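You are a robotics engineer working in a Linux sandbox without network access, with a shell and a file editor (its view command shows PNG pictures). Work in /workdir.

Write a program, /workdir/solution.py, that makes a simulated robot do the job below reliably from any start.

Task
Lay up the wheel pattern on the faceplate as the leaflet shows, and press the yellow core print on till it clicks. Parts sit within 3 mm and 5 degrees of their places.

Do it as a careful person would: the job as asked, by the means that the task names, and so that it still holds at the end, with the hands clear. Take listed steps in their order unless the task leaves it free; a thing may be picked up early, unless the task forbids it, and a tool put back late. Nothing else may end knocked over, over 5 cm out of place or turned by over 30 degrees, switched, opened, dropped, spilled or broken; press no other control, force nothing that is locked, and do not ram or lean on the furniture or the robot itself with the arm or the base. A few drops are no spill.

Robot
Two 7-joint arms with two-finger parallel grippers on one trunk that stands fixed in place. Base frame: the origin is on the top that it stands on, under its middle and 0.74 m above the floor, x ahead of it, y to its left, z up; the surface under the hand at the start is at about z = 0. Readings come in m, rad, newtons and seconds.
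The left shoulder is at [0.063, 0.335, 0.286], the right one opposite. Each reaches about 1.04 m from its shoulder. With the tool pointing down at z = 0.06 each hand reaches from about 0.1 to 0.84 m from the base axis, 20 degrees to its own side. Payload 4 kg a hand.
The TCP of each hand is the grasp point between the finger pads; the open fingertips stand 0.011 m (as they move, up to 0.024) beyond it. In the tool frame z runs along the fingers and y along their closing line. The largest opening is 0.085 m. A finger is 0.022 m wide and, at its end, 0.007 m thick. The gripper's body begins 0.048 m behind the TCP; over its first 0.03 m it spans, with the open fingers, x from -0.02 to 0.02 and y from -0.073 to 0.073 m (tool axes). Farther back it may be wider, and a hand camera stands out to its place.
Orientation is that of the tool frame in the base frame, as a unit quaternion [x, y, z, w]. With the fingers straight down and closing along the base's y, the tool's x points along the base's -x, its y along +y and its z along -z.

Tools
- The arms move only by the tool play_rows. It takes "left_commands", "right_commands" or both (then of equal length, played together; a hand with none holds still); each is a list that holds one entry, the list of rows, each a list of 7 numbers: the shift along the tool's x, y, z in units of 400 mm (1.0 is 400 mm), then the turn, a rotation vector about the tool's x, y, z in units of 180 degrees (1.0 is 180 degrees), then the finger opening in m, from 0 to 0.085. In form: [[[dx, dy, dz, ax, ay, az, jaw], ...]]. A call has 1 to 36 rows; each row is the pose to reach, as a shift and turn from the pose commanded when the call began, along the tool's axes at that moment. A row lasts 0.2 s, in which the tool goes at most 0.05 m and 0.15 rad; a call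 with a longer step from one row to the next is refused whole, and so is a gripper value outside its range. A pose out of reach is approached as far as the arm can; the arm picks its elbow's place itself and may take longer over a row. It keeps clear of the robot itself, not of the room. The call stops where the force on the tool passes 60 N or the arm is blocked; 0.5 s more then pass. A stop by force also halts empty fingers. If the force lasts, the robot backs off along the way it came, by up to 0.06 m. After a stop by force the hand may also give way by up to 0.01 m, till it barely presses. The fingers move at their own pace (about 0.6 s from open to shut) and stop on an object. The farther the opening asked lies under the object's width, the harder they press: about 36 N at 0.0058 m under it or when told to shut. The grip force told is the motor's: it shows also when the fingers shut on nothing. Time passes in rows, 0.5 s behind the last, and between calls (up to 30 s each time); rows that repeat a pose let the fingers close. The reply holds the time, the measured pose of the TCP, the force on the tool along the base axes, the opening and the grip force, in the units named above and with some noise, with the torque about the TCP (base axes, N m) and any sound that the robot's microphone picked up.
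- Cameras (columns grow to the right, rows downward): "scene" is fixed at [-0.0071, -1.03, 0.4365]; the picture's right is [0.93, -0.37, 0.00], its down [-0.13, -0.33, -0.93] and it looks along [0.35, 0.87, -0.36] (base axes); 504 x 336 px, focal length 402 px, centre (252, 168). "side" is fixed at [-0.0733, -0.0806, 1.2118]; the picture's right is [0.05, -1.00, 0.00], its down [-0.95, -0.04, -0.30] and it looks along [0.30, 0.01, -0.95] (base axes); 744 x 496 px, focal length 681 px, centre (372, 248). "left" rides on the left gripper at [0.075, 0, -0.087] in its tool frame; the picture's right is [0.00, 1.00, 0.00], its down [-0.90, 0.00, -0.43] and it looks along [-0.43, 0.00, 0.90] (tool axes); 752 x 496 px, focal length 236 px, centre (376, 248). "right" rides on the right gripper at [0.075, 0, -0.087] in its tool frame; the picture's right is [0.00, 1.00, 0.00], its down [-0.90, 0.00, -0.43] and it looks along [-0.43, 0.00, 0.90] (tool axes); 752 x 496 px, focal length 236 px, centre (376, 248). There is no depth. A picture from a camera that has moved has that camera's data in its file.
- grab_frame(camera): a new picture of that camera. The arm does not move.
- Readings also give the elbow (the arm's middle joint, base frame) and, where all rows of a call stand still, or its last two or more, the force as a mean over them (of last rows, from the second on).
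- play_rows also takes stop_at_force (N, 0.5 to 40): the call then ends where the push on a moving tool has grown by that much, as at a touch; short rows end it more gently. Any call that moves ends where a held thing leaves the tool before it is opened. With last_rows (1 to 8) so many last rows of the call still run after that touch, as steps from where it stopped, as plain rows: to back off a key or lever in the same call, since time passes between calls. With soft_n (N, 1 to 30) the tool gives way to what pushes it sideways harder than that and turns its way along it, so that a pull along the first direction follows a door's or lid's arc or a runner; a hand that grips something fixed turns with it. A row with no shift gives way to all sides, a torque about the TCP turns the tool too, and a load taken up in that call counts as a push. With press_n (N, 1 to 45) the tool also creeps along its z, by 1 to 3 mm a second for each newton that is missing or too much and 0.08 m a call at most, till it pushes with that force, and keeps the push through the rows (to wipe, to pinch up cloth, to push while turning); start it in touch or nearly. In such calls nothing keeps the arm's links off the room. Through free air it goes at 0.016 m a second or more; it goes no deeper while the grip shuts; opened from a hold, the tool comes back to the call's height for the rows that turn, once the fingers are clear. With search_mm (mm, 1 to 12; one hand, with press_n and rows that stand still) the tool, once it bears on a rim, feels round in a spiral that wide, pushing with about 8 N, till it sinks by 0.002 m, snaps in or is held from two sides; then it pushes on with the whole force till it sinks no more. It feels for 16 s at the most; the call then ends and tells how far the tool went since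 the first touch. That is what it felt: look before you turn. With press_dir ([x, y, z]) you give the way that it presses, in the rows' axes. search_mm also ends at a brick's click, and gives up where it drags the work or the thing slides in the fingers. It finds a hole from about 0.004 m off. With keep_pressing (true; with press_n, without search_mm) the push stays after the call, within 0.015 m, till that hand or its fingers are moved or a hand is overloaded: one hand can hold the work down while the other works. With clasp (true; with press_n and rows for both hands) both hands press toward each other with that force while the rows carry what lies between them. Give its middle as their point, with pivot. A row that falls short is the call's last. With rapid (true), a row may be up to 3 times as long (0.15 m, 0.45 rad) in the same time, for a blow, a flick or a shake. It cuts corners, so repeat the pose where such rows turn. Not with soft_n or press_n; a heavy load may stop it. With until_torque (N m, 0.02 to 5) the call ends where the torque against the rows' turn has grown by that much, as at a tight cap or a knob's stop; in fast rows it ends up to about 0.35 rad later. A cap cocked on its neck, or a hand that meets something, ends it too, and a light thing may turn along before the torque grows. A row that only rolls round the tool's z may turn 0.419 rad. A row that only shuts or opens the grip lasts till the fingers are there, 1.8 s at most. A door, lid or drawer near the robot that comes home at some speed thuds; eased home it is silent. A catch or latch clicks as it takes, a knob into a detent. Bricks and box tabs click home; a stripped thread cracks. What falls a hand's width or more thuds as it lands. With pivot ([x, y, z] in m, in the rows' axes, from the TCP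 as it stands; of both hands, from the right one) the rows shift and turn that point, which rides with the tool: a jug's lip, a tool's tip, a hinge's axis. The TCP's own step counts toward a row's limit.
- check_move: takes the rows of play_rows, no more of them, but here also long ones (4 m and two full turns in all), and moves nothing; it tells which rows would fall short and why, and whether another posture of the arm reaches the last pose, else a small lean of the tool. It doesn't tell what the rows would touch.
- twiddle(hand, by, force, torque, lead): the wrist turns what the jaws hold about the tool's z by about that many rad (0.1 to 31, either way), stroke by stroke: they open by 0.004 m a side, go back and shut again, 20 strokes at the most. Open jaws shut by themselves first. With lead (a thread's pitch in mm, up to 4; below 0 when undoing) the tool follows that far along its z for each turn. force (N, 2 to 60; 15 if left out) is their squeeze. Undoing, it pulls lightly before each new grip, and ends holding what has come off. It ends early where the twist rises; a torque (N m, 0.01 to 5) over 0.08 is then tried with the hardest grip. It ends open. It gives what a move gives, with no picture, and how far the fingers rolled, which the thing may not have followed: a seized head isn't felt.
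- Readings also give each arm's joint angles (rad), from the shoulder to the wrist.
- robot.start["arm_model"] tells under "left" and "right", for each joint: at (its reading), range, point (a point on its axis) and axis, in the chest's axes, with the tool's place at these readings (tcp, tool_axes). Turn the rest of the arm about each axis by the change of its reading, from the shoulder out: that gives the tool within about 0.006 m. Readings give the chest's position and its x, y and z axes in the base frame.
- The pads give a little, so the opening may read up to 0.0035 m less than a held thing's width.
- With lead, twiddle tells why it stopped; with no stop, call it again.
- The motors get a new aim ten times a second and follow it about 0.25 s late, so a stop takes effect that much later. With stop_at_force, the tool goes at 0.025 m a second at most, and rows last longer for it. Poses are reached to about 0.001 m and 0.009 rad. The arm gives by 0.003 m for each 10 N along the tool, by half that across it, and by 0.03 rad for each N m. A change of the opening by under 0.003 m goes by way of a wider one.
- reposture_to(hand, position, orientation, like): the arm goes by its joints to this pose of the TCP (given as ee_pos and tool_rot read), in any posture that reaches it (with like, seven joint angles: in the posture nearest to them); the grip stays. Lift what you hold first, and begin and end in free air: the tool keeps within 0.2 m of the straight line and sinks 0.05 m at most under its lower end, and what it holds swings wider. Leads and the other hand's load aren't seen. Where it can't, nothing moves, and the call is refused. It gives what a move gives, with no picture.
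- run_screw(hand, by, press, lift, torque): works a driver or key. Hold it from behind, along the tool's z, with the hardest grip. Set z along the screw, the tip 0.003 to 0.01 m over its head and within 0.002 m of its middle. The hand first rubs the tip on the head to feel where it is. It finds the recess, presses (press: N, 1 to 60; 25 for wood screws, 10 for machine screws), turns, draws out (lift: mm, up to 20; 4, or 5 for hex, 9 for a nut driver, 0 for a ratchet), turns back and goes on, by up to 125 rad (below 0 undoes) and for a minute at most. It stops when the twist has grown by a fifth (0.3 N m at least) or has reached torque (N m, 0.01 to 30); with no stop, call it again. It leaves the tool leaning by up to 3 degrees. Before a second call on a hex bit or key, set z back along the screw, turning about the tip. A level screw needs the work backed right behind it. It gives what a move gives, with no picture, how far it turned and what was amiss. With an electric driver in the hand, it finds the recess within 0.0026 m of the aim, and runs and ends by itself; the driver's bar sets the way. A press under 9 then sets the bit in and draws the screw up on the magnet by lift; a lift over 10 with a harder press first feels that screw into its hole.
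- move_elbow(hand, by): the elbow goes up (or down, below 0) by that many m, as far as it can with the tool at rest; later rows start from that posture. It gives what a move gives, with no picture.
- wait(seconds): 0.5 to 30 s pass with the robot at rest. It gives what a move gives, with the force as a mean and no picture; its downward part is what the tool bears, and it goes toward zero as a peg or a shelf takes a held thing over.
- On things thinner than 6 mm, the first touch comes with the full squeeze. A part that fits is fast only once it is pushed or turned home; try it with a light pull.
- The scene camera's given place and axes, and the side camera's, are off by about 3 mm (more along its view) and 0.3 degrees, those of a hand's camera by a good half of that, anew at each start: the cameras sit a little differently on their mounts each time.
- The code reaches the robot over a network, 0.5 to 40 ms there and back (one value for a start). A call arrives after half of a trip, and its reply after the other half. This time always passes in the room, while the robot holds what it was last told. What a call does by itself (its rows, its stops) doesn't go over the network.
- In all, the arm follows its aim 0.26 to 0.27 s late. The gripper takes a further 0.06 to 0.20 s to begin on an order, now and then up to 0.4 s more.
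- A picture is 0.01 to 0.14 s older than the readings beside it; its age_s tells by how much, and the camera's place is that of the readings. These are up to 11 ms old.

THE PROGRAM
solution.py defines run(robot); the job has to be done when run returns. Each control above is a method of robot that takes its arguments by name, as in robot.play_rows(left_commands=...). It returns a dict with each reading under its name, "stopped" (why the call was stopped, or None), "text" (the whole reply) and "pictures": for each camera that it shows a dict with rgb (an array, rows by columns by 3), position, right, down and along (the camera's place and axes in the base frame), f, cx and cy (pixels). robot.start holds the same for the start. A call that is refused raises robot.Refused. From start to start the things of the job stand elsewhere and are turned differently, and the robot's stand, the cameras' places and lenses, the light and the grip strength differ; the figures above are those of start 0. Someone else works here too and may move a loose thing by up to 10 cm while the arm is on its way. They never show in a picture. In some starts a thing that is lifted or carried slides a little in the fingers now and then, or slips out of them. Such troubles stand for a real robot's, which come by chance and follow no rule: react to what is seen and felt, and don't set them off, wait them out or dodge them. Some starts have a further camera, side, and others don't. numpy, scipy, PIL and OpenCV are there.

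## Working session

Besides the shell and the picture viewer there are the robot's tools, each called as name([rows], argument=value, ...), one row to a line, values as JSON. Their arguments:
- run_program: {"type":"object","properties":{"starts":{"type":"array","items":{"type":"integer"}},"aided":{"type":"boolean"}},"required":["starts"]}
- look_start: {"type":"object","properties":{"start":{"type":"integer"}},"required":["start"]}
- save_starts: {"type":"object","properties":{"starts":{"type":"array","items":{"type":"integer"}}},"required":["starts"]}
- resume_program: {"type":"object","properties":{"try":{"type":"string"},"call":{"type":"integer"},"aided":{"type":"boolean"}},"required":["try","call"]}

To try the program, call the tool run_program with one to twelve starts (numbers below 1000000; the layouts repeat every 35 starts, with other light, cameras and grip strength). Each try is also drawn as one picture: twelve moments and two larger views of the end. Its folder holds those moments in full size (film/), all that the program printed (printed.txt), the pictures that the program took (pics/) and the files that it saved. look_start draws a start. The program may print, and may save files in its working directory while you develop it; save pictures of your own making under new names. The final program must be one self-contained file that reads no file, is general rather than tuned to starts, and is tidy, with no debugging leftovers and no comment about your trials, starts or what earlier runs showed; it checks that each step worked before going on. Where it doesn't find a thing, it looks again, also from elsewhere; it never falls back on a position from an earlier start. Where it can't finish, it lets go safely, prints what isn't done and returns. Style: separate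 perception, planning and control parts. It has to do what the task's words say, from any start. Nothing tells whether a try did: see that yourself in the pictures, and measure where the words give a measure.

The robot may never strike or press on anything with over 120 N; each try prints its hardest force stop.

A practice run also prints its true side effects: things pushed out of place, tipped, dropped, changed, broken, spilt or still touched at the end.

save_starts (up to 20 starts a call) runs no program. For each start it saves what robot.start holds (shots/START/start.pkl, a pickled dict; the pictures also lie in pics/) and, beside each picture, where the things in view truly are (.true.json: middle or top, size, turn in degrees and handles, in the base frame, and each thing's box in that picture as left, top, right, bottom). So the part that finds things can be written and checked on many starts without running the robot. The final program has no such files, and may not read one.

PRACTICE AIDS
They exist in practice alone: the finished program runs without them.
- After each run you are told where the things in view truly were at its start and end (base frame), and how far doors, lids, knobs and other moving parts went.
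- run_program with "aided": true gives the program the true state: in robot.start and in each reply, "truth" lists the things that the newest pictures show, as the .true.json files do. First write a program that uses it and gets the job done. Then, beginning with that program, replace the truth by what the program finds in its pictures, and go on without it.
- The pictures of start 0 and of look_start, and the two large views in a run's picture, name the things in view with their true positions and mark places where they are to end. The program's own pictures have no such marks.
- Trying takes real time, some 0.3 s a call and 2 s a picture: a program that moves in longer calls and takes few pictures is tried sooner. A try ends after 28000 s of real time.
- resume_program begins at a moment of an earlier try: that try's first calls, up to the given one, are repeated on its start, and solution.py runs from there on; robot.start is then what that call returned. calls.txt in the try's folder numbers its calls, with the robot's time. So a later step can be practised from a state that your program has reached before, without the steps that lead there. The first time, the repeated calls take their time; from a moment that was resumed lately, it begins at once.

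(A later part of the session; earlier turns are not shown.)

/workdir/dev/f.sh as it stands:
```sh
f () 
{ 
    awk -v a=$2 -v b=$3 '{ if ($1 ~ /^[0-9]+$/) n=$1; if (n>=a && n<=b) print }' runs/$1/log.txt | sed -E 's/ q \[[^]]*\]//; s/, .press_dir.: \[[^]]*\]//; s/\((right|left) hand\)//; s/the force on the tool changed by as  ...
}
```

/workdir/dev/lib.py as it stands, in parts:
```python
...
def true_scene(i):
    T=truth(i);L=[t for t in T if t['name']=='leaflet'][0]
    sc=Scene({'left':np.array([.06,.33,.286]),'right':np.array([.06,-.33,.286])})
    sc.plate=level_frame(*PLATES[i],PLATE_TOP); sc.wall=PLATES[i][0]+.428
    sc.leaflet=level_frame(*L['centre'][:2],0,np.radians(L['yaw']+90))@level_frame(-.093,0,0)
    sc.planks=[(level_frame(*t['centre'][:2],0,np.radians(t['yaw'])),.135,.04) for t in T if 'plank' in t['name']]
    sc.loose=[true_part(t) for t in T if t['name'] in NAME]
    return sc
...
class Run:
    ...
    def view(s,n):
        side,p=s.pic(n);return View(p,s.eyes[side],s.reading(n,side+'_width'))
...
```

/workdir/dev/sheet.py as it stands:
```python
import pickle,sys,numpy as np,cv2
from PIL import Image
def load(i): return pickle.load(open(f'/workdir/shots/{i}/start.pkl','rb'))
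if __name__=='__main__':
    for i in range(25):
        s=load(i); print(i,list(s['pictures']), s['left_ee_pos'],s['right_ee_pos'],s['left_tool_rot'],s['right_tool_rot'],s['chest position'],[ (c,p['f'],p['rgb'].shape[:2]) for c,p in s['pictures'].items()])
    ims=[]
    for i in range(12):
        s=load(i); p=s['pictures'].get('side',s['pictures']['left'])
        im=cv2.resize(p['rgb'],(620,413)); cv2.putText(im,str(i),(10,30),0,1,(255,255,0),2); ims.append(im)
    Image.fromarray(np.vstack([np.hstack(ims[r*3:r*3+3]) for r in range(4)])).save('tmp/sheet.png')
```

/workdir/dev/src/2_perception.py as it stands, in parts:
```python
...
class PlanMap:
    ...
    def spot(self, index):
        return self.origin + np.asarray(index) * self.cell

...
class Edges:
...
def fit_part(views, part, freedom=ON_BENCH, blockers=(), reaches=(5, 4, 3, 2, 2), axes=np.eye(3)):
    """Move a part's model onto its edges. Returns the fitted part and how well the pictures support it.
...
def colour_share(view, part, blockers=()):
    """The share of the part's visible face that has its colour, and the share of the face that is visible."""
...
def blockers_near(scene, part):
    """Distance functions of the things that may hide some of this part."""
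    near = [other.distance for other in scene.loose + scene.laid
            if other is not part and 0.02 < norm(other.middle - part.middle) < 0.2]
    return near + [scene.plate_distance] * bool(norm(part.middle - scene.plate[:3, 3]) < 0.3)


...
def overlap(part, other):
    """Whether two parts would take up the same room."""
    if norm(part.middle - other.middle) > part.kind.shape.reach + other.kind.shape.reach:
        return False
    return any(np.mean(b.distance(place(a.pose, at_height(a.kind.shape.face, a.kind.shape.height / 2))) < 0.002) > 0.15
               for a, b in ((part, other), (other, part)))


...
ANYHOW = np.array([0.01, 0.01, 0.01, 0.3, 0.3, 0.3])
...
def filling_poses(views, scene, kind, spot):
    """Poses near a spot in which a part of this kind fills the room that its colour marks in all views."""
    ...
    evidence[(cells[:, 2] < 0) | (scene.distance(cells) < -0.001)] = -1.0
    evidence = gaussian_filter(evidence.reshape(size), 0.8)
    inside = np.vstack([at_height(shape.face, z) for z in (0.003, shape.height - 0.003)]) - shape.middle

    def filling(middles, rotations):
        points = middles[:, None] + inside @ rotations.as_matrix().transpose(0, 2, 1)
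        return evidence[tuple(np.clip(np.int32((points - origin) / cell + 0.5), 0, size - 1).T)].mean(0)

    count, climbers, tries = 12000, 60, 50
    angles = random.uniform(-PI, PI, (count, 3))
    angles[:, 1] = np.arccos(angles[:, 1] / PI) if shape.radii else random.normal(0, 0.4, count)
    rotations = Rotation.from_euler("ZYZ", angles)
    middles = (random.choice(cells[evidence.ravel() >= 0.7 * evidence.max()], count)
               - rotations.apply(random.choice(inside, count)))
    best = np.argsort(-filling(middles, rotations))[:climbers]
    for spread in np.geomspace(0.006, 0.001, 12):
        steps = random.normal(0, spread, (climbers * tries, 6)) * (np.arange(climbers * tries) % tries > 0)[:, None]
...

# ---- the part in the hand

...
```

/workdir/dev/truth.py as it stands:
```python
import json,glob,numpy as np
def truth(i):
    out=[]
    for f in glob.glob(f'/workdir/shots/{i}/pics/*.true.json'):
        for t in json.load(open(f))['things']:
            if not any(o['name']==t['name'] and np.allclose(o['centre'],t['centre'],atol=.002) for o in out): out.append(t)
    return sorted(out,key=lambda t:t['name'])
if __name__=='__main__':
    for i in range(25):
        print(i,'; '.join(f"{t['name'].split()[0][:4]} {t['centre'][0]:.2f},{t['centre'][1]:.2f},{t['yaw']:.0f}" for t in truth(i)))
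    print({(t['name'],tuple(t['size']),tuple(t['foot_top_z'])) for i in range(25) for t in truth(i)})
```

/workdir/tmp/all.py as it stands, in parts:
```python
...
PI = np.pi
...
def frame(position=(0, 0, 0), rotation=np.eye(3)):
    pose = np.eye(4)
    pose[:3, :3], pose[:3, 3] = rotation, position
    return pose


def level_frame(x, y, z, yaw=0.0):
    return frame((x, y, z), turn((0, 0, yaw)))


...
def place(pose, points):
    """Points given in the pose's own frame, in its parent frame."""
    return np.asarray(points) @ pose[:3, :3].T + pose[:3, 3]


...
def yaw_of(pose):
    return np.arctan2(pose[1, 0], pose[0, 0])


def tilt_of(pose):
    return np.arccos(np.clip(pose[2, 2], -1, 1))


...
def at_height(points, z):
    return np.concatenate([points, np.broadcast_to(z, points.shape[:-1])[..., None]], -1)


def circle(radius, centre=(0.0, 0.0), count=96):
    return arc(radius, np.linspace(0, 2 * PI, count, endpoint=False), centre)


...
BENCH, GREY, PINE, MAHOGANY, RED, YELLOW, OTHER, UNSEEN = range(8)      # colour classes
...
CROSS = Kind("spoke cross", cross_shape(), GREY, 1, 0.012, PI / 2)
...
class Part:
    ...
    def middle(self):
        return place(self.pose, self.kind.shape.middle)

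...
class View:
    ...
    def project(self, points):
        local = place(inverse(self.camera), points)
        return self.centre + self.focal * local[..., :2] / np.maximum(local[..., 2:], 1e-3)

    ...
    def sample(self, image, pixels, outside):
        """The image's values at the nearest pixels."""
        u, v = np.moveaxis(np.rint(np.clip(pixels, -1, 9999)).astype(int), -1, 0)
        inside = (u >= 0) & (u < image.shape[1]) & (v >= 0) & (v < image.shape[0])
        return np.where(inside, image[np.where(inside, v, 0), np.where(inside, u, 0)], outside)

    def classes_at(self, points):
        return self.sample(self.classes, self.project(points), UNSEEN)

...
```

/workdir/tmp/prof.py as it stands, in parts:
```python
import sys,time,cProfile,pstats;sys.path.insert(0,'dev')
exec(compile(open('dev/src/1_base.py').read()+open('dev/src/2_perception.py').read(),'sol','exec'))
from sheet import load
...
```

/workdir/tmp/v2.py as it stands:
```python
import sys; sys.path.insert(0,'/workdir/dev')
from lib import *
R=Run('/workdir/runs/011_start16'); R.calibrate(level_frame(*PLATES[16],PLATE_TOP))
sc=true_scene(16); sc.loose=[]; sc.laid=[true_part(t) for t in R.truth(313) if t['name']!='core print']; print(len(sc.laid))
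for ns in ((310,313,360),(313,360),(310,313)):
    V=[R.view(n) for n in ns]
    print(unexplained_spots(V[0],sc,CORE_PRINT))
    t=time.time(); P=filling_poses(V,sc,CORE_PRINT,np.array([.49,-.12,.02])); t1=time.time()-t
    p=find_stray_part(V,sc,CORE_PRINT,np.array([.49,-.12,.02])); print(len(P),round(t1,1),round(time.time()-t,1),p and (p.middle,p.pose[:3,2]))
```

View /workdir/tmp/a.png

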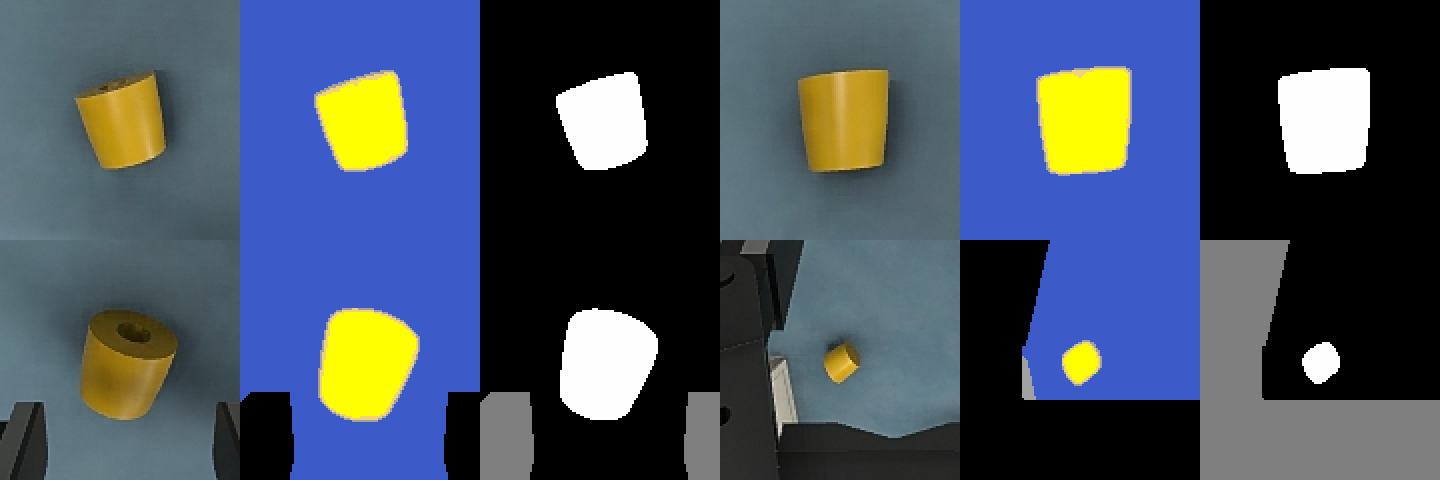

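```bash
cd /workdir; . dev/f.sh; f 011_start17 20 75 190; echo; f 011_start17 300 325 190; echo; cat tmp/e1.py; grep -E "press_n|stop_at_force|!" runs/012_start7/log.txt | sed -E 's/ q \[[^]]*\]//; s/, .press_dir.: \[[^]]*\]//' | cut -c1-200 | head -50
```

```text
  21 play l 13  t 49.1 [0.3181, 0.0257, 0.1466] w 0.085 F [-0.8, 0.3, 0.7]  
  22 pic left
  24 play l 10  t 51.9 [0.3088, -0.0094, 0.1492] w 0.085 F [0.6, -0.6, 0.3]  
  25 pic left
calibrate [1.2s] (0.99, ([ 0.3508, -0.0004,  0.028 ]), -0.1, ([ 1.2, -0.5, -2.7,  0. ,  0.1,  0. ]))
  27 play l 36  t 61.1 [0.2141, 0.7036, 0.3472] w 0.085 F [-0.2, 0.1, -0.2]  
  28 repo l 0  t 63.5 [0.2136, 0.704, 0.3469] w 0.085 F [-0.4, -0.7, -0.5]  
  30 play r 36  t 71.4 [0.3076, 0.0069, 0.1488] w 0.0853 F [-0.1, 0.4, 0.4]  
  31 pic right
  33 play r 13  t 74.8 [0.327, -0.0362, 0.1475] w 0.0853 F [-0.6, 0.2, 0.1]  
  34 pic right
  36 play r 10  t 77.7 [0.3649, -0.0412, 0.1488] w 0.0853 F [-0.7, -0.3, -0.7]  
  37 pic right
calibrate [1.3s] (1.0, ([0.35  , 0.0001, 0.028 ]), -0.06, ([-0.5,  1.4,  0.4,  0. ,  0.1,  0. ]))
update_loose_parts [1.6s] pine 0.403,0.218,2; pine 0.485,0.228,-1; maho 0.179,-0.294,3; maho 0.295,-0.259,-0; maho 0.401,-0.235,16; low  0.118,-0.143,0; pine 0.155,0.147,2; low  0.470,-0.074
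update_loose_parts [1.1s] pine 0.403,0.218,2; maho 0.179,-0.294,3; maho 0.295,-0.259,-0; maho 0.401,-0.235,16; low  0.118,-0.143,0; pine 0.155,0.147,2; low  0.470,-0.074,0; pine 0.267,0.164,
update_loose_parts [0.2s] pine 0.403,0.218,2; maho 0.179,-0.294,3; maho 0.295,-0.259,-0; maho 0.401,-0.235,16; low  0.118,-0.143,0; pine 0.155,0.147,2; low  0.470,-0.074,0; pine 0.267,0.164,
update_loose_parts [2.0s] pine 0.484,0.228,-1; maho 0.179,-0.295,3; maho 0.401,-0.235,16; maho 0.545,-0.299,-25; low  0.118,-0.143,0; pine 0.266,0.163,10; pine 0.154,0.147,2; low  0.469,-0.0
update_loose_parts [1.7s] pine 0.484,0.228,-1; low  0.118,-0.143,0; pine 0.266,0.163,10; pine 0.154,0.147,2; low  0.469,-0.074,0; pine 0.403,0.218,3; spok 0.285,0.417,13; maho 0.295,-0.259,-
update_loose_parts [0.6s] pine 0.484,0.228,-1; low  0.118,-0.143,0; pine 0.266,0.163,10; pine 0.154,0.147,2; low  0.469,-0.074,0; pine 0.403,0.218,3; spok 0.285,0.417,13; maho 0.295,-0.259,-
choose [1.2s] ('low hub', [('right', 0.3, ([ 0.469, -0.074,  0.024]), ([-62.,   0.,   0.])), ('right', 0.4, ([0.35 , 0.   , 0.052]), ([-64.,   0.,   0.]))], 0.0)
  40 play r 3  t 89.2 [0.3649, -0.0412, 0.1489] w 0.06 F [0.6, -0.6, 0.0]  
  42 play r 21  t 94.0 [0.4679, -0.0735, 0.0743] w 0.06 F [0.4, 0.0, -0.2]  
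  43 pic right
update_loose_parts [0.6s] pine 0.484,0.228,-1; low  0.118,-0.143,0; pine 0.266,0.163,10; pine 0.154,0.147,2; pine 0.403,0.218,3; spok 0.285,0.417,13; maho 0.545,-0.299,-25; core 0.399,-0.372
  44 play r 4  t 96.2 [0.4686, -0.0746, 0.0435] w 0.06 F [-0.7, 0.6, -0.7]  
  45 play r 5 {'stop_at_force': 8} t 97.8 [0.4692, -0.0737, 0.0244] w 0.06 F [0.1, -0.6, -0.1]  
  46 play r 3  t 99.3 [0.4693, -0.0737, 0.0244] w 0.0419 F [-0.2, -0.1, 0.2]  
  47 play r 5  t 100.9 [0.4687, -0.0725, 0.074] w 0.0419 F [-0.4, 0.8, -1.0]  
pick_up [0.9s] True
  49 play r 11  t 103.8 [0.3492, 0.0011, 0.1401] w 0.0419 F [-0.1, 0.9, -0.4]  
  50 pic right
find_held_part [0.0s] [-1.8 -0.1  2.3  0.  -0.4  0. ]
  51 play r 5  t 105.5 [0.3518, -0.0005, 0.1199] w 0.0419 F [0.1, 0.1, -0.7]  
  52 play r 12 {'stop_at_force': 3} t 108.0 [0.3516, -0.0002, 0.1121] w 0.0419 F [-1.8, 0.1, -0.3] stopped in row 10 : FORCE
  53 play r 3 {'press_n': 5, 'search_mm': 4} t 115.9 [0.3506, 0.0004, 0.0524] w 0.0419 F [0.3, -0.3, 0.3] stopped in row 3 : it sank and bears again, or is held from two sides; the commanded
  54 play r 2 {'stop_at_force': 5} t 116.9 [0.3507, 0.0005, 0.0524] w 0.0419 F [-0.6, -1.7, 3.7]  
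  55 play r 3  t 118.2 [0.3507, 0.0004, 0.0512] w 0.0537 F [-0.4, -0.5, -0.8]  
  56 play r 7  t 120.2 [0.3496, 0.0015, 0.1278] w 0.0537 F [0.4, 0.3, -0.1]  
  57 pic right
fit_part [0.0s] ('low hub', 'support', 0.88, ([-0.3,  0.9, -2.5,  0.8,  1.2,  0. ]))
seat [0.4s] True
choose [1.9s] ('pine segment', [('right', 0.3, ([0.275, 0.165, 0.027]), ([33.,  0.,  0.])), ('right', 0.4, ([0.436, 0.   , 0.055]), ([49.,  0.,  0.]))], 0.0)
  60 play r 3  t 123.6 [0.3496, 0.0015, 0.1274] w 0.0526 F [-0.6, -0.9, 0.2]  
  62 play r 31  t 130.4 [0.2754, 0.1655, 0.0774] w 0.0526 F [-0.6, 0.6, -0.5]  
  63 pic right
update_loose_parts [0.4s] pine 0.484,0.228,-1; low  0.118,-0.143,0; spok 0.285,0.417,13; maho 0.545,-0.299,-25; core 0.399,-0.372,0; maho 0.179,-0.295,3; maho 0.401,-0.235,16; maho 0.295,-0.
  64 play r 4  t 132.4 [0.2759, 0.1639, 0.0596] w 0.0526 F [0.3, 0.1, -0.2]  
  65 play r 8 {'stop_at_force': 8} t 134.5 [0.2753, 0.1654, 0.0271] w 0.0526 F [-1.4, -0.9, 0.3]  
  66 play r 3  t 135.9 [0.2753, 0.1655, 0.0272] w 0.0368 F [-0.3, 0.4, 0.4]  
  67 play r 5  t 137.5 [0.2743, 0.164, 0.0783] w 0.0368 F [0.6, -0.3, -0.8]  
pick_up [0.6s] True
  69 play r 14  t 140.9 [0.4356, 0.0005, 0.1228] w 0.0368 F [-0.1, 0.2, -0.7]  
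  70 pic right
find_held_part [0.0s] [-0.4  0.4  0.6 -0.1  0.1  0. ]
  71 play r 5  t 142.7 [0.4358, 0.0006, 0.102] w 0.0368 F [-0.8, -0.8, -0.3]  
  72 play r 11 {'stop_at_force': 3} t 144.4 [0.4374, 0.0009, 0.0977] w 0.0368 F [-0.5, 0.0, 0.0] stopped in row 6 : FORCE
  73 play r 3 {'press_n': 5, 'search_mm': 4} t 150.9 [0.4363, -0.0006, 0.0552] w 0.0368 F [-0.4, 0.4, -0.4] stopped in row 3 : it sank and bears again, or is held from two sides; the command
  74 play r 2 {'stop_at_force': 5} t 152.0 [0.4364, -0.0005, 0.0552] w 0.0368 F [-0.2, 0.2, 0.5] stopped in row 2 : FORCE
  75 play r 2  t 152.9 [0.4365, -0.0005, 0.0552] w 0.0368 F [-2.7, 0.5, 0.3]  

  301 play r 35  t 599.8 [0.2392, -0.7144, 0.3589] w 0.0399 F [-0.4, 0.5, 0.0]  
  302 repo r 0  t 602.0 [0.2394, -0.7146, 0.3593] w 0.0399 F [-0.1, -0.1, 0.4]  

def experiment(robot):
    h = Hand(robot, "right"); h.opening = 0.034
    def hub():
        t=[t for t in h.reply["truth"] if t["name"]=="low hub"][0]; return t["centre"], t["tilt"]
    def st(tag): print("   ",tag, h.reply["clock"], h.tool[:3,3].round(4), np.degrees(yaw_and_lean(h.tool)[1]).round(1), hub(), h.reply.get("right_mean force", h.reading("wrist_force")), (h.reply["stopped"] or "")[:18])
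    yaw = yaw_and_lean(h.aim)[0]
    ax = np.array([np.cos(yaw), np.sin(yaw), 0]); ay = np.array([-np.sin(yaw), np.cos(yaw), 0])
    c0 = np.array([0.350, 0.1003, 0.0])
    for opts in (dict(press_n=5, soft_n=1.5), dict(press_n=5)):
      for off in ((1.5,0),(-1.5,0),(2.2,0),(0,2),(0,-1.5)):
        c = c0 + (off[0]*ax + off[1]*ay)/1000
        top = 0.09 + 0.0236
        P = lambda z: tool_pose(c + z*UP, yaw)
        h.move([P(top+0.012), P(top+0.003)], 0.01)
        print(opts, off); st("over")
        ok = h.move([P(top-0.009)], 0.0012, stop_at_force=3); st("entry")
        h._play([h.aim]*6, press_dir=h.downward, **opts); st("press")
        h._play([h.aim]*22, press_dir=h.downward, **opts); st("press")
        if off == (1.5, 0): print(h.reply["text"][-300:])
        h._play([h.aim]*4, soft_n=1); st("relax")
        h.move([raised(h.aim, top+0.012-h.aim[2,3])], 0.01); st("up")
        if hub()[1] > 3:
            q = c0 + (-0.045, 0, 0)
            h.move([tool_pose(q+(top+0.012)*UP, yaw), tool_pose(q+0.066*UP, yaw)], 0.015)
            h.move([tool_pose(q+0.045*UP, yaw)], 0.003, stop_at_force=15); st("levelled")
            h.move([tool_pose(q+(top+0.012)*UP, yaw)], 0.015)
  2 play r 12 {'stop_at_force': 3} t 101.4 [0.3532, 0.1021, 0.1139] w 0.0431 F [-0.5, -0.4, 0.3] stopped in row 5 (right hand): the force on the tool changed by as much as was asked; the commanded pos
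  3 play r 6 {'press_dir': [0.0024494145899130113, -0.001413662134749795, 0.9999960009557719], 'press_n': 5, 'soft_n': 1.5} t 103.1 [0.3538, 0.1024, 0.1131] w 0.0431 F [0.2, -0.4, 4.3]  
  4 play r 22 {'press_dir': [0.0005161440041771655, -0.0019325391784307821, 0.9999979994418442], 'press_n': 5, 'soft_n': 1.5} t 108.1 [0.3541, 0.1026, 0.1112] w 0.0421 F [2.1, -0.5, 4.8]  
  8 play r 9 {'stop_at_force': 15} t 115.2 [0.3042, 0.0999, 0.0504] w 0.0415 F [-3.6, -3.4, 11.1]  
  11 play r 11 {'stop_at_force': 3} t 121.9 [0.3494, 0.0999, 0.1051] w 0.0415 F [3.2, 1.0, 0.5]  
  12 play r 6 {'press_dir': [-0.0, -0.0, 1.0], 'press_n': 5, 'soft_n': 1.5} t 123.6 [0.3496, 0.0997, 0.0955] w 0.0415 F [1.7, 0.2, -0.3]  
  13 play r 22 {'press_dir': [-0.0, -0.0, 0.9999999999999999], 'press_n': 5, 'soft_n': 1.5} t 128.6 [0.3495, 0.1003, 0.0504] w 0.0415 F [-0.7, -0.3, 2.6]  
  17 play r 11 {'stop_at_force': 3} t 135.3 [0.3513, 0.1011, 0.1099] w 0.0415 F [1.3, 0.0, -0.6] stopped in row 7 (right hand): the force on the tool changed by as much as was asked; the commanded pos
  18 play r 6 {'press_dir': [-0.0, -0.0, 0.9999999999999999], 'press_n': 5, 'soft_n': 1.5} t 137.1 [0.3505, 0.1007, 0.1059] w 0.0415 F [-0.5, -0.5, 0.0]  
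  19 play r 22 {'press_dir': [-0.0, -0.0, 0.9999999999999999], 'press_n': 5, 'soft_n': 1.5} t 142.0 [0.3505, 0.1003, 0.0603] w 0.0415 F [1.0, 0.2, 0.0]  
  23 play r 11 {'stop_at_force': 3} t 148.7 [0.3495, 0.1012, 0.11] w 0.0415 F [0.8, -1.3, 0.4] stopped in row 8 (right hand): the force on the tool changed by as much as was asked; the commanded pose 
  24 play r 6 {'press_dir': [0.0005178767453346103, -0.0019315402934101684, 0.9999980004758868], 'press_n': 5, 'soft_n': 1.5} t 150.5 [0.3495, 0.1006, 0.1064] w 0.0415 F [1.6, -0.4, -0.1]  
  25 play r 22 {'press_dir': [-0.001413662134749795, -0.0024494145899130113, 0.9999960009557719], 'press_n': 5, 'soft_n': 1.5} t 155.4 [0.3495, 0.1002, 0.0618] w 0.0415 F [0.5, -0.8, -0.6]  
  29 play r 11 {'stop_at_force': 3} t 162.8 [0.3503, 0.0995, 0.1036] w 0.0415 F [-0.5, -0.8, -0.4]  
  30 play r 6 {'press_dir': [-0.00013790368476207434, 0.0005158033736294, 0.9999998574647166], 'press_n': 5, 'soft_n': 1.5} t 164.6 [0.3505, 0.0997, 0.092] w 0.0415 F [-0.9, 0.3, 0.3]  
  31 play r 22 {'press_dir': [-0.0005178767453346103, 0.0019315402934101684, 0.9999980004758868], 'press_n': 5, 'soft_n': 1.5} t 169.5 [0.3503, 0.0998, 0.0504] w 0.0415 F [-2.4, -1.1, 6.7]  
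  35 play r 11 {'stop_at_force': 3} t 176.2 [0.3536, 0.1015, 0.1119] w 0.0415 F [-0.8, -0.3, 0.2] stopped in row 7 (right hand): the force on the tool changed by as much as was asked; the commanded po
  36 play r 6 {'press_dir': [0.0024494145899130113, -0.001413662134749795, 0.9999960009557719], 'press_n': 5} t 177.9 [0.3526, 0.1022, 0.1119] w 0.0415 F [2.0, -0.7, 3.4]  
  37 play r 22 {'press_dir': [0.0005178767453346103, -0.0019315402934101684, 0.9999980004758868], 'press_n': 5} t 182.9 [0.3525, 0.1024, 0.1119] w 0.0415 F [-0.4, -1.6, 4.6]  
  41 play r 11 {'stop_at_force': 3} t 188.6 [0.3496, 0.0995, 0.1086] w 0.0415 F [1.4, 1.3, 0.1] stopped in row 8 (right hand): the force on the tool changed by as much as was asked; the commanded pose
  42 play r 6 {'press_dir': [0.0024494145899130113, -0.001413662134749795, 0.9999960009557719], 'press_n': 5} t 190.3 [0.3494, 0.0997, 0.0989] w 0.0415 F [2.8, 1.9, 0.0]  
  43 play r 22 {'press_dir': [-0.002444467318990993, 0.0014211089646791464, 0.9999960025064285], 'press_n': 5} t 195.3 [0.3495, 0.0994, 0.0572] w 0.0415 F [1.4, 0.9, 0.6]  
  47 play r 11 {'stop_at_force': 3} t 202.0 [0.3515, 0.1008, 0.1097] w 0.0415 F [-3.4, -0.9, 1.0] stopped in row 8 (right hand): the force on the tool changed by as much as was asked; the commanded po
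  48 play r 6 {'press_dir': [0.0014191253664155674, 0.0024479412173853865, 0.9999959968254826], 'press_n': 5} t 203.7 [0.3513, 0.1008, 0.1093] w 0.0415 F [-2.5, -2.8, 4.1]  
  49 play r 22 {'press_dir': [0.0014191253664155674, 0.0024479412173853865, 0.9999959968254826], 'press_n': 5} t 208.7 [0.3509, 0.1006, 0.1041] w 0.0415 F [-3.1, -2.2, 2.7]  
  53 play r 12 {'stop_at_force': 3} t 214.6 [0.35, 0.1017, 0.1105] w 0.0415 F [1.1, -2.6, 1.2] stopped in row 8 (right hand): the force on the tool changed by as much as was asked; the commanded pose 
  54 play r 6 {'press_dir': [0.0005223410887309413, -0.00193126111350712, 0.9999979986931465], 'press_n': 5} t 216.3 [0.3503, 0.1017, 0.1101] w 0.0415 F [-0.1, -4.7, 5.0]  
  55 play r 22 {'press_dir': [0.0010392102002478114, -0.0038610655901514844, 0.9999920060753825], 'press_n': 5} t 221.3 [0.3506, 0.101, 0.1091] w 0.0415 F [0.9, -6.0, 4.6]  
  59 play r 11 {'stop_at_force': 3} t 227.1 [0.3516, 0.0997, 0.11] w 0.0415 F [0.2, 0.6, 0.7] stopped in row 8 (right hand): the force on the tool changed by as much as was asked; the commanded pose n
  60 play r 6 {'press_dir': [-0.002444467318990993, 0.0014211089646791464, 0.9999960025064285], 'press_n': 5} t 228.8 [0.3508, 0.1001, 0.1008] w 0.0415 F [-2.1, -1.2, 1.3]  
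  61 play r 22 {'press_dir': [-0.0005116796885149899, 0.0019327900734140437, 0.9999980012512171], 'press_n': 5} t 233.8 [0.3509, 0.1, 0.0803] w 0.0415 F [-3.0, 1.0, 2.0]  
```

```bash
cd /workdir; python - <<'EOF'
s=open('dev/src/2_perception.py').read()
a=s.index('    count, climbers, tries = 12000, 60, 50')
b=s.index('# ---- the part in the hand')
new='''    count, tries = 72, 120
    spiral = np.arange(count) * PI * (3 - np.sqrt(5))
    tilts = np.arccos(np.linspace(1, -1, count)) if shape.radii else random.normal(0, 0.3, count)
    rotations = Rotation.from_euler("ZYZ", np.column_stack([spiral, tilts, spiral]))[np.repeat(range(count), tries)]
    middles = (random.choice(cells[evidence.ravel() >= 0.7 * evidence.max()], count * tries)
               - rotations.apply(random.choice(inside, count * tries)))
    for spread in np.geomspace(0.008, 0.001, 12):
        best = np.repeat(tries * np.arange(count) + filling(middles, rotations).reshape(count, -1).argmax(1), tries)
        steps = random.normal(0, spread, (count * tries, 6))
        steps[::tries] = 0
        steps[:, 3:] *= 0 if shape.radii else 1 / shape.reach       # the room tells little of a round part's axis
        middles, rotations = middles[best] + steps[:, :3], Rotation.from_rotvec(steps[:, 3:]) * rotations[best]
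    middles, rotations = middles[::tries], rotations[::tries]
    scores = filling(middles, rotations)
    return [frame(middles[k], rotations[k].as_matrix()) @ frame(-shape.middle)
            for k in np.argsort(-scores) if scores[k] > max(0.15, scores.max() - 0.3)]


def find_stray_part(views, scene, kind, spot, guesses=()):
    """A part of this kind, not yet known, from close views of a spot. None if there is none."""
    shape, best = kind.shape, (0.7, None)
    for pose in [*guesses, *filling_poses(views, scene, kind, spot)]:
        for start in (pose, pose @ shape.flip)[:1 if shape.reversible or shape.radii else 2]:
            blockers = blockers_near(scene, Part(kind, start))
            part, support = fit_part(views, Part(kind, start), ANYHOW, blockers, (6, 5, 4, 3, 2, 2))
            if (support > best[0] and not any(overlap(part, other) for other in scene.loose + scene.laid)
                    and np.mean([colour_share(view, part, blockers)[0] for view in views]) > 0.7):
                best = (support, part)
        if best[0] > 0.9:
            break
    part = best[1]
    if part and shape.reversible and tilt_of(part.pose) > PI / 2:
        part.pose = part.pose @ shape.flip
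    if part and tilt_of(part.pose) < 0.05 and abs(part.middle[2] - shape.middle[2]) < 0.003:
        part = fit_part(views, Part(kind, level_frame(*part.pose[:2, 3], 0.0, yaw_of(part.pose))))[0]
    return part


'''
open('dev/src/2_perception.py','w').write(s[:a]+new+s[b:])
EOF
python tmp/v2.py
```

```text
11
[array([ 0.5065, -0.1218,  0.02  ])]
72 1.3 3.8 (array([ 0.502 , -0.1279,  0.0159]), array([-0.8556, -0.5063, -0.1078]))
[array([ 0.5082, -0.1214,  0.02  ])]
72 1.1 2.6 (array([ 0.5019, -0.1279,  0.016 ]), array([-0.856 , -0.5053, -0.109 ]))
[array([ 0.5065, -0.1218,  0.02  ])]
72 1.1 7.8 (array([ 0.5013, -0.1281,  0.0156]), array([-0.8612, -0.5062, -0.045 ]))
```

```bash
cd /workdir; cat > tmp/s1.py <<'EOF'
import glob,re,numpy as np,collections
np.set_printoptions(suppress=True,precision=2,linewidth=170)
D=collections.defaultdict(list)
for f in glob.glob('runs/0[01][189]_*/log.txt'):
    for l in open(f):
        if l.startswith('fit_part'):
            k=l.split("'")[1]; v=np.array(re.findall(r'-?\d+\.\d*',l.split("'support'")[1]),float)
            D[k].append(v)
for k,v in D.items():
    v=np.array(v); print(k,len(v),'support min',np.sort(v[:,0])[:4],'absmax',np.abs(v[:,1:]).max(0),'mean',v[:,1:].mean(0),'sd',v[:,1:].std(0))
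EOF
python tmp/s1.py; cat > tmp/s2.py <<'EOF'
import sys; sys.path.insert(0,'/workdir/dev')
from lib import *
for d in sorted(glob.glob('runs/011_*'))+sorted(glob.glob('runs/009_*')):
    i=int(d.split('start')[1]); R=Run(d); sc=true_scene(i)
    cr=[p for p in sc.loose if p.kind is CROSS][0]; out={'cross':[],'plate':[],'bench':[]}
    for n in R.pics[:14]:
        v=R.view(n); b=np.median(v.brightness[v.classes==BENCH]); out['bench'].append(b)
        for name,pts in (('cross',place(cr.pose,at_height(CROSS.shape.face,.012))),('plate',place(sc.plate,at_height(np.vstack([circle(r) for r in (.03,.06,.105)]),0.)))):
            ok=v.classes_at(pts)==GREY
            if ok.mean()>.7: out[name]+=list(v.sample(v.brightness,v.project(pts[ok]),0)-b)
    print(i,np.round([min(out['bench']),max(out['bench'])],2),'cross',np.percentile(out['cross'],(5,50,95,99)).round(2),'plate',np.percentile(out['plate'],(3,10,50)).round(2))
print([k for k in R.rec[46][2]]); print(set(k for a,b,r in R.rec if isinstance(r,dict) for k in r))
EOF
python tmp/s2.py
```

```text
low hub 23 support min [0.81 0.82 0.83 0.83] absmax [1.3 1.  3.2 0.9 1.3 0. ] mean [-0.27 -0.03 -1.63 -0.16  0.65  0.  ] sd [0.41 0.45 0.68 0.52 0.47 0.  ]
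pine segment 92 support min [0.82 0.84 0.84 0.85] absmax [1.5 1.3 1.7 1.4 0.9 0.7] mean [ 0.1  -0.01  0.06  0.07 -0.04  0.02] sd [0.55 0.66 0.46 0.45 0.35 0.19]
spoke cross 23 support min [0.79 0.79 0.83 0.83] absmax [1.8 1.4 3.8 1.  1.1 0.8] mean [ 0.86 -0.5   2.54  0.24 -0.33 -0.27] sd [0.43 0.93 0.84 0.34 0.32 0.27]
mahogany segment 92 support min [0.87 0.88 0.89 0.9 ] absmax [1.5 1.4 1.6 1.7 2.2 0.5] mean [-0.09 -0.03 -0.63  0.12 -0.03 -0.02] sd [0.56 0.52 0.44 0.52 0.48 0.18]
tall hub 23 support min [0.85 0.85 0.87 0.89] absmax [0.9 0.9 2.1 0.7 0.7 0. ] mean [ 0.04 -0.12 -0.87 -0.12  0.04  0.  ] sd [0.41 0.4  0.44 0.25 0.24 0.  ]
core print 22 support min [0.5  0.74 0.8  0.82] absmax [1.5 1.5 5.1 3.1 1.3 0. ] mean [ 0.72 -0.41  1.54 -0.22 -0.51  0.  ] sd [0.36 0.7  0.85 1.01 0.49 0.  ]
12 [4.64 4.83] cross [-0.61 -0.32 -0.1  -0.06] plate [0.1  0.34 0.63]
13 [4.48 4.65] cross [-0.62 -0.47 -0.11 -0.07] plate [0.24 0.33 0.63]
14 [4.25 4.62] cross [-0.82 -0.51 -0.29 -0.26] plate [0.09 0.39 0.66]
15 [4.69 4.95] cross [-0.67 -0.41 -0.13 -0.11] plate [0.17 0.31 0.6 ]
16 [4.56 4.82] cross [-0.71 -0.45 -0.08  0.  ] plate [0.13 0.31 0.64]
17 [4.5  4.81] cross [-0.63 -0.52 -0.33 -0.25] plate [0.28 0.4  0.68]
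18 [4.52 4.77] cross [-1.16 -0.44 -0.21 -0.16] plate [0.13 0.3  0.63]
19 [4.72 4.98] cross [-0.72 -0.38 -0.12 -0.08] plate [0.15 0.36 0.59]
20 [4.39 4.78] cross [-0.54 -0.27 -0.14 -0.11] plate [0.15 0.32 0.63]
21 [4.66 4.89] cross [-0.67 -0.5   0.11  0.15] plate [0.14 0.29 0.65]
22 [4.58 4.87] cross [-0.7  -0.55  0.04  0.07] plate [0.23 0.38 0.68]
7 [4.5  4.66] cross [-0.62 -0.39 -0.15 -0.13] plate [0.13 0.31 0.65]
10 [4.74 5.07] cross [-0.72 -0.66 -0.02 -0.  ] plate [0.14 0.34 0.58]
11 [4.51 4.88] cross [-0.37 -0.03  0.19  0.19] plate [0.11 0.27 0.68]
4 [4.53 4.85] cross [-0.39 -0.21 -0.09 -0.07] plate [0.17 0.3  0.63]
5 [4.67 5.02] cross [-0.66 -0.56 -0.45 -0.4 ] plate [0.14 0.37 0.59]
6 [4.26 4.63] cross [-0.62 -0.49 -0.24 -0.16] plate [0.1  0.3  0.56]
7 [4.51 4.66] cross [-0.63 -0.4  -0.15 -0.13] plate [0.12 0.31 0.65]
8 [4.51 4.79] cross [-0.93 -0.72 -0.31 -0.25] plate [0.11 0.3  0.7 ]
9 [4.53 4.76] cross [-0.16  0.01  0.06  0.06] plate [0.13 0.35 0.69]
['stopped', 'text', 'clock', 'left_ee_pos', 'left_tool_rot', 'left_wrist_force', 'left_mean force', 'left_torque', 'left_width', 'left_finger_force', 'left_joint angles', 'left_elbow', 'right_ee_pos', 'right_tool_rot', 'right_wrist_force', 'right_mean force', 'right_torque', 'right_width', 'right_finger_force', 'right_joint angles', 'right_elbow', "right joints allow a turn about the tool's z of", 'chest position', 'chest axes', 'truth', 'pictures']
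{'left_joint angles', 'text', 'right_ee_pos', 'right_joint angles', 'right_elbow', 'truth', 'stopped in row 7 (left hand)', 'left_mean force', 'clock', 'stopped in row 12 (left hand)', 'stopped in row 15 (right hand)', 'stopped in row 13 (left hand)', 'left_finger_force', 'left_elbow', 'every row is in reach', 'left_tool_rot', "right joints allow a turn about the tool's z of", 'arm_model', 'stopped in row 11 (right hand)', 'right_wrist_force', 'chest position', 'right_mean force', 'right_finger_force', 'right_width', 'taken', 'right_torque', 'left_torque', 'stopped in row 7 (right hand)', 'left_width', 'left_wrist_force', 'stopped in row 12 (right hand)', 'heard', 'stopped', 'right_tool_rot', "left joints allow a turn about the tool's z of", 'pictures', 'left_ee_pos', 'chest axes'}
```

```bash
cd /workdir; grep -c "find_held" runs/0[01][189]_*/log.txt | awk -F: '{s+=$2} END {print s}'; grep "NOT MADE" runs/*/log.txt | head; grep -h "heard" runs/0[01][189]_*/log.txt | sed -E "s/.*heard': '([^']*)'.*/\1/" | sort | uniq -c; grep -h "pick_up" runs/0[01][189]_*/log.txt | awk '{print $3}' | sort | uniq -c;  grep -n "brightness\|\.doubt\|pin_hulls\|PLANKS_HEIGHT\|LEAFLET_DEPTH" dev/src/*.py | cut -c1-150
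```

```text
287
      1 pop
     22 snap
     27 False
    279 True
dev/src/1_base.py:176:LEAFLET_WIDTH, LEAFLET_HEIGHT, LEAFLET_RUN, LEAFLET_DEPTH = 0.42, 0.265, 0.155, 0.2
dev/src/1_base.py:177:PLANKS_HEIGHT = 0.055
dev/src/1_base.py:300:        profile = np.maximum.reduce([before_card, z - LEAFLET_HEIGHT, x - LEAFLET_DEPTH]) - 0.004
dev/src/1_base.py:325:                gaps.append(prism_distance(np.maximum(np.abs(x) - length, np.abs(y) - width), z - PLANKS_HEIGHT))
dev/src/2_perception.py:28:        self.brightness = logs.mean(2)
dev/src/2_perception.py:291:    anchors &= np.abs(grid.points(0.0)[..., 0] - wall + LEAFLET_DEPTH + 0.1) < 0.2
dev/src/2_perception.py:388:def pin_hulls(scene):
dev/src/2_perception.py:405:    return [(hull, colours) for hulls, colours in ((grey + pin_hulls(scene), [GREY]), (planks, [MAHOGANY, RED]),
dev/src/2_perception.py:497:        if not any(not other.flat or other.doubt < 0.8 * part.doubt and norm(other.middle - part.middle) < 0.012
dev/src/2_perception.py:535:    return np.select([view.classes == UNSEEN, unexplained, match, covered(pin_hulls(scene), parts)],
dev/src/5_job.py:102:        for part in sorted(self.scene.loose, key=lambda part: -part.doubt):
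```

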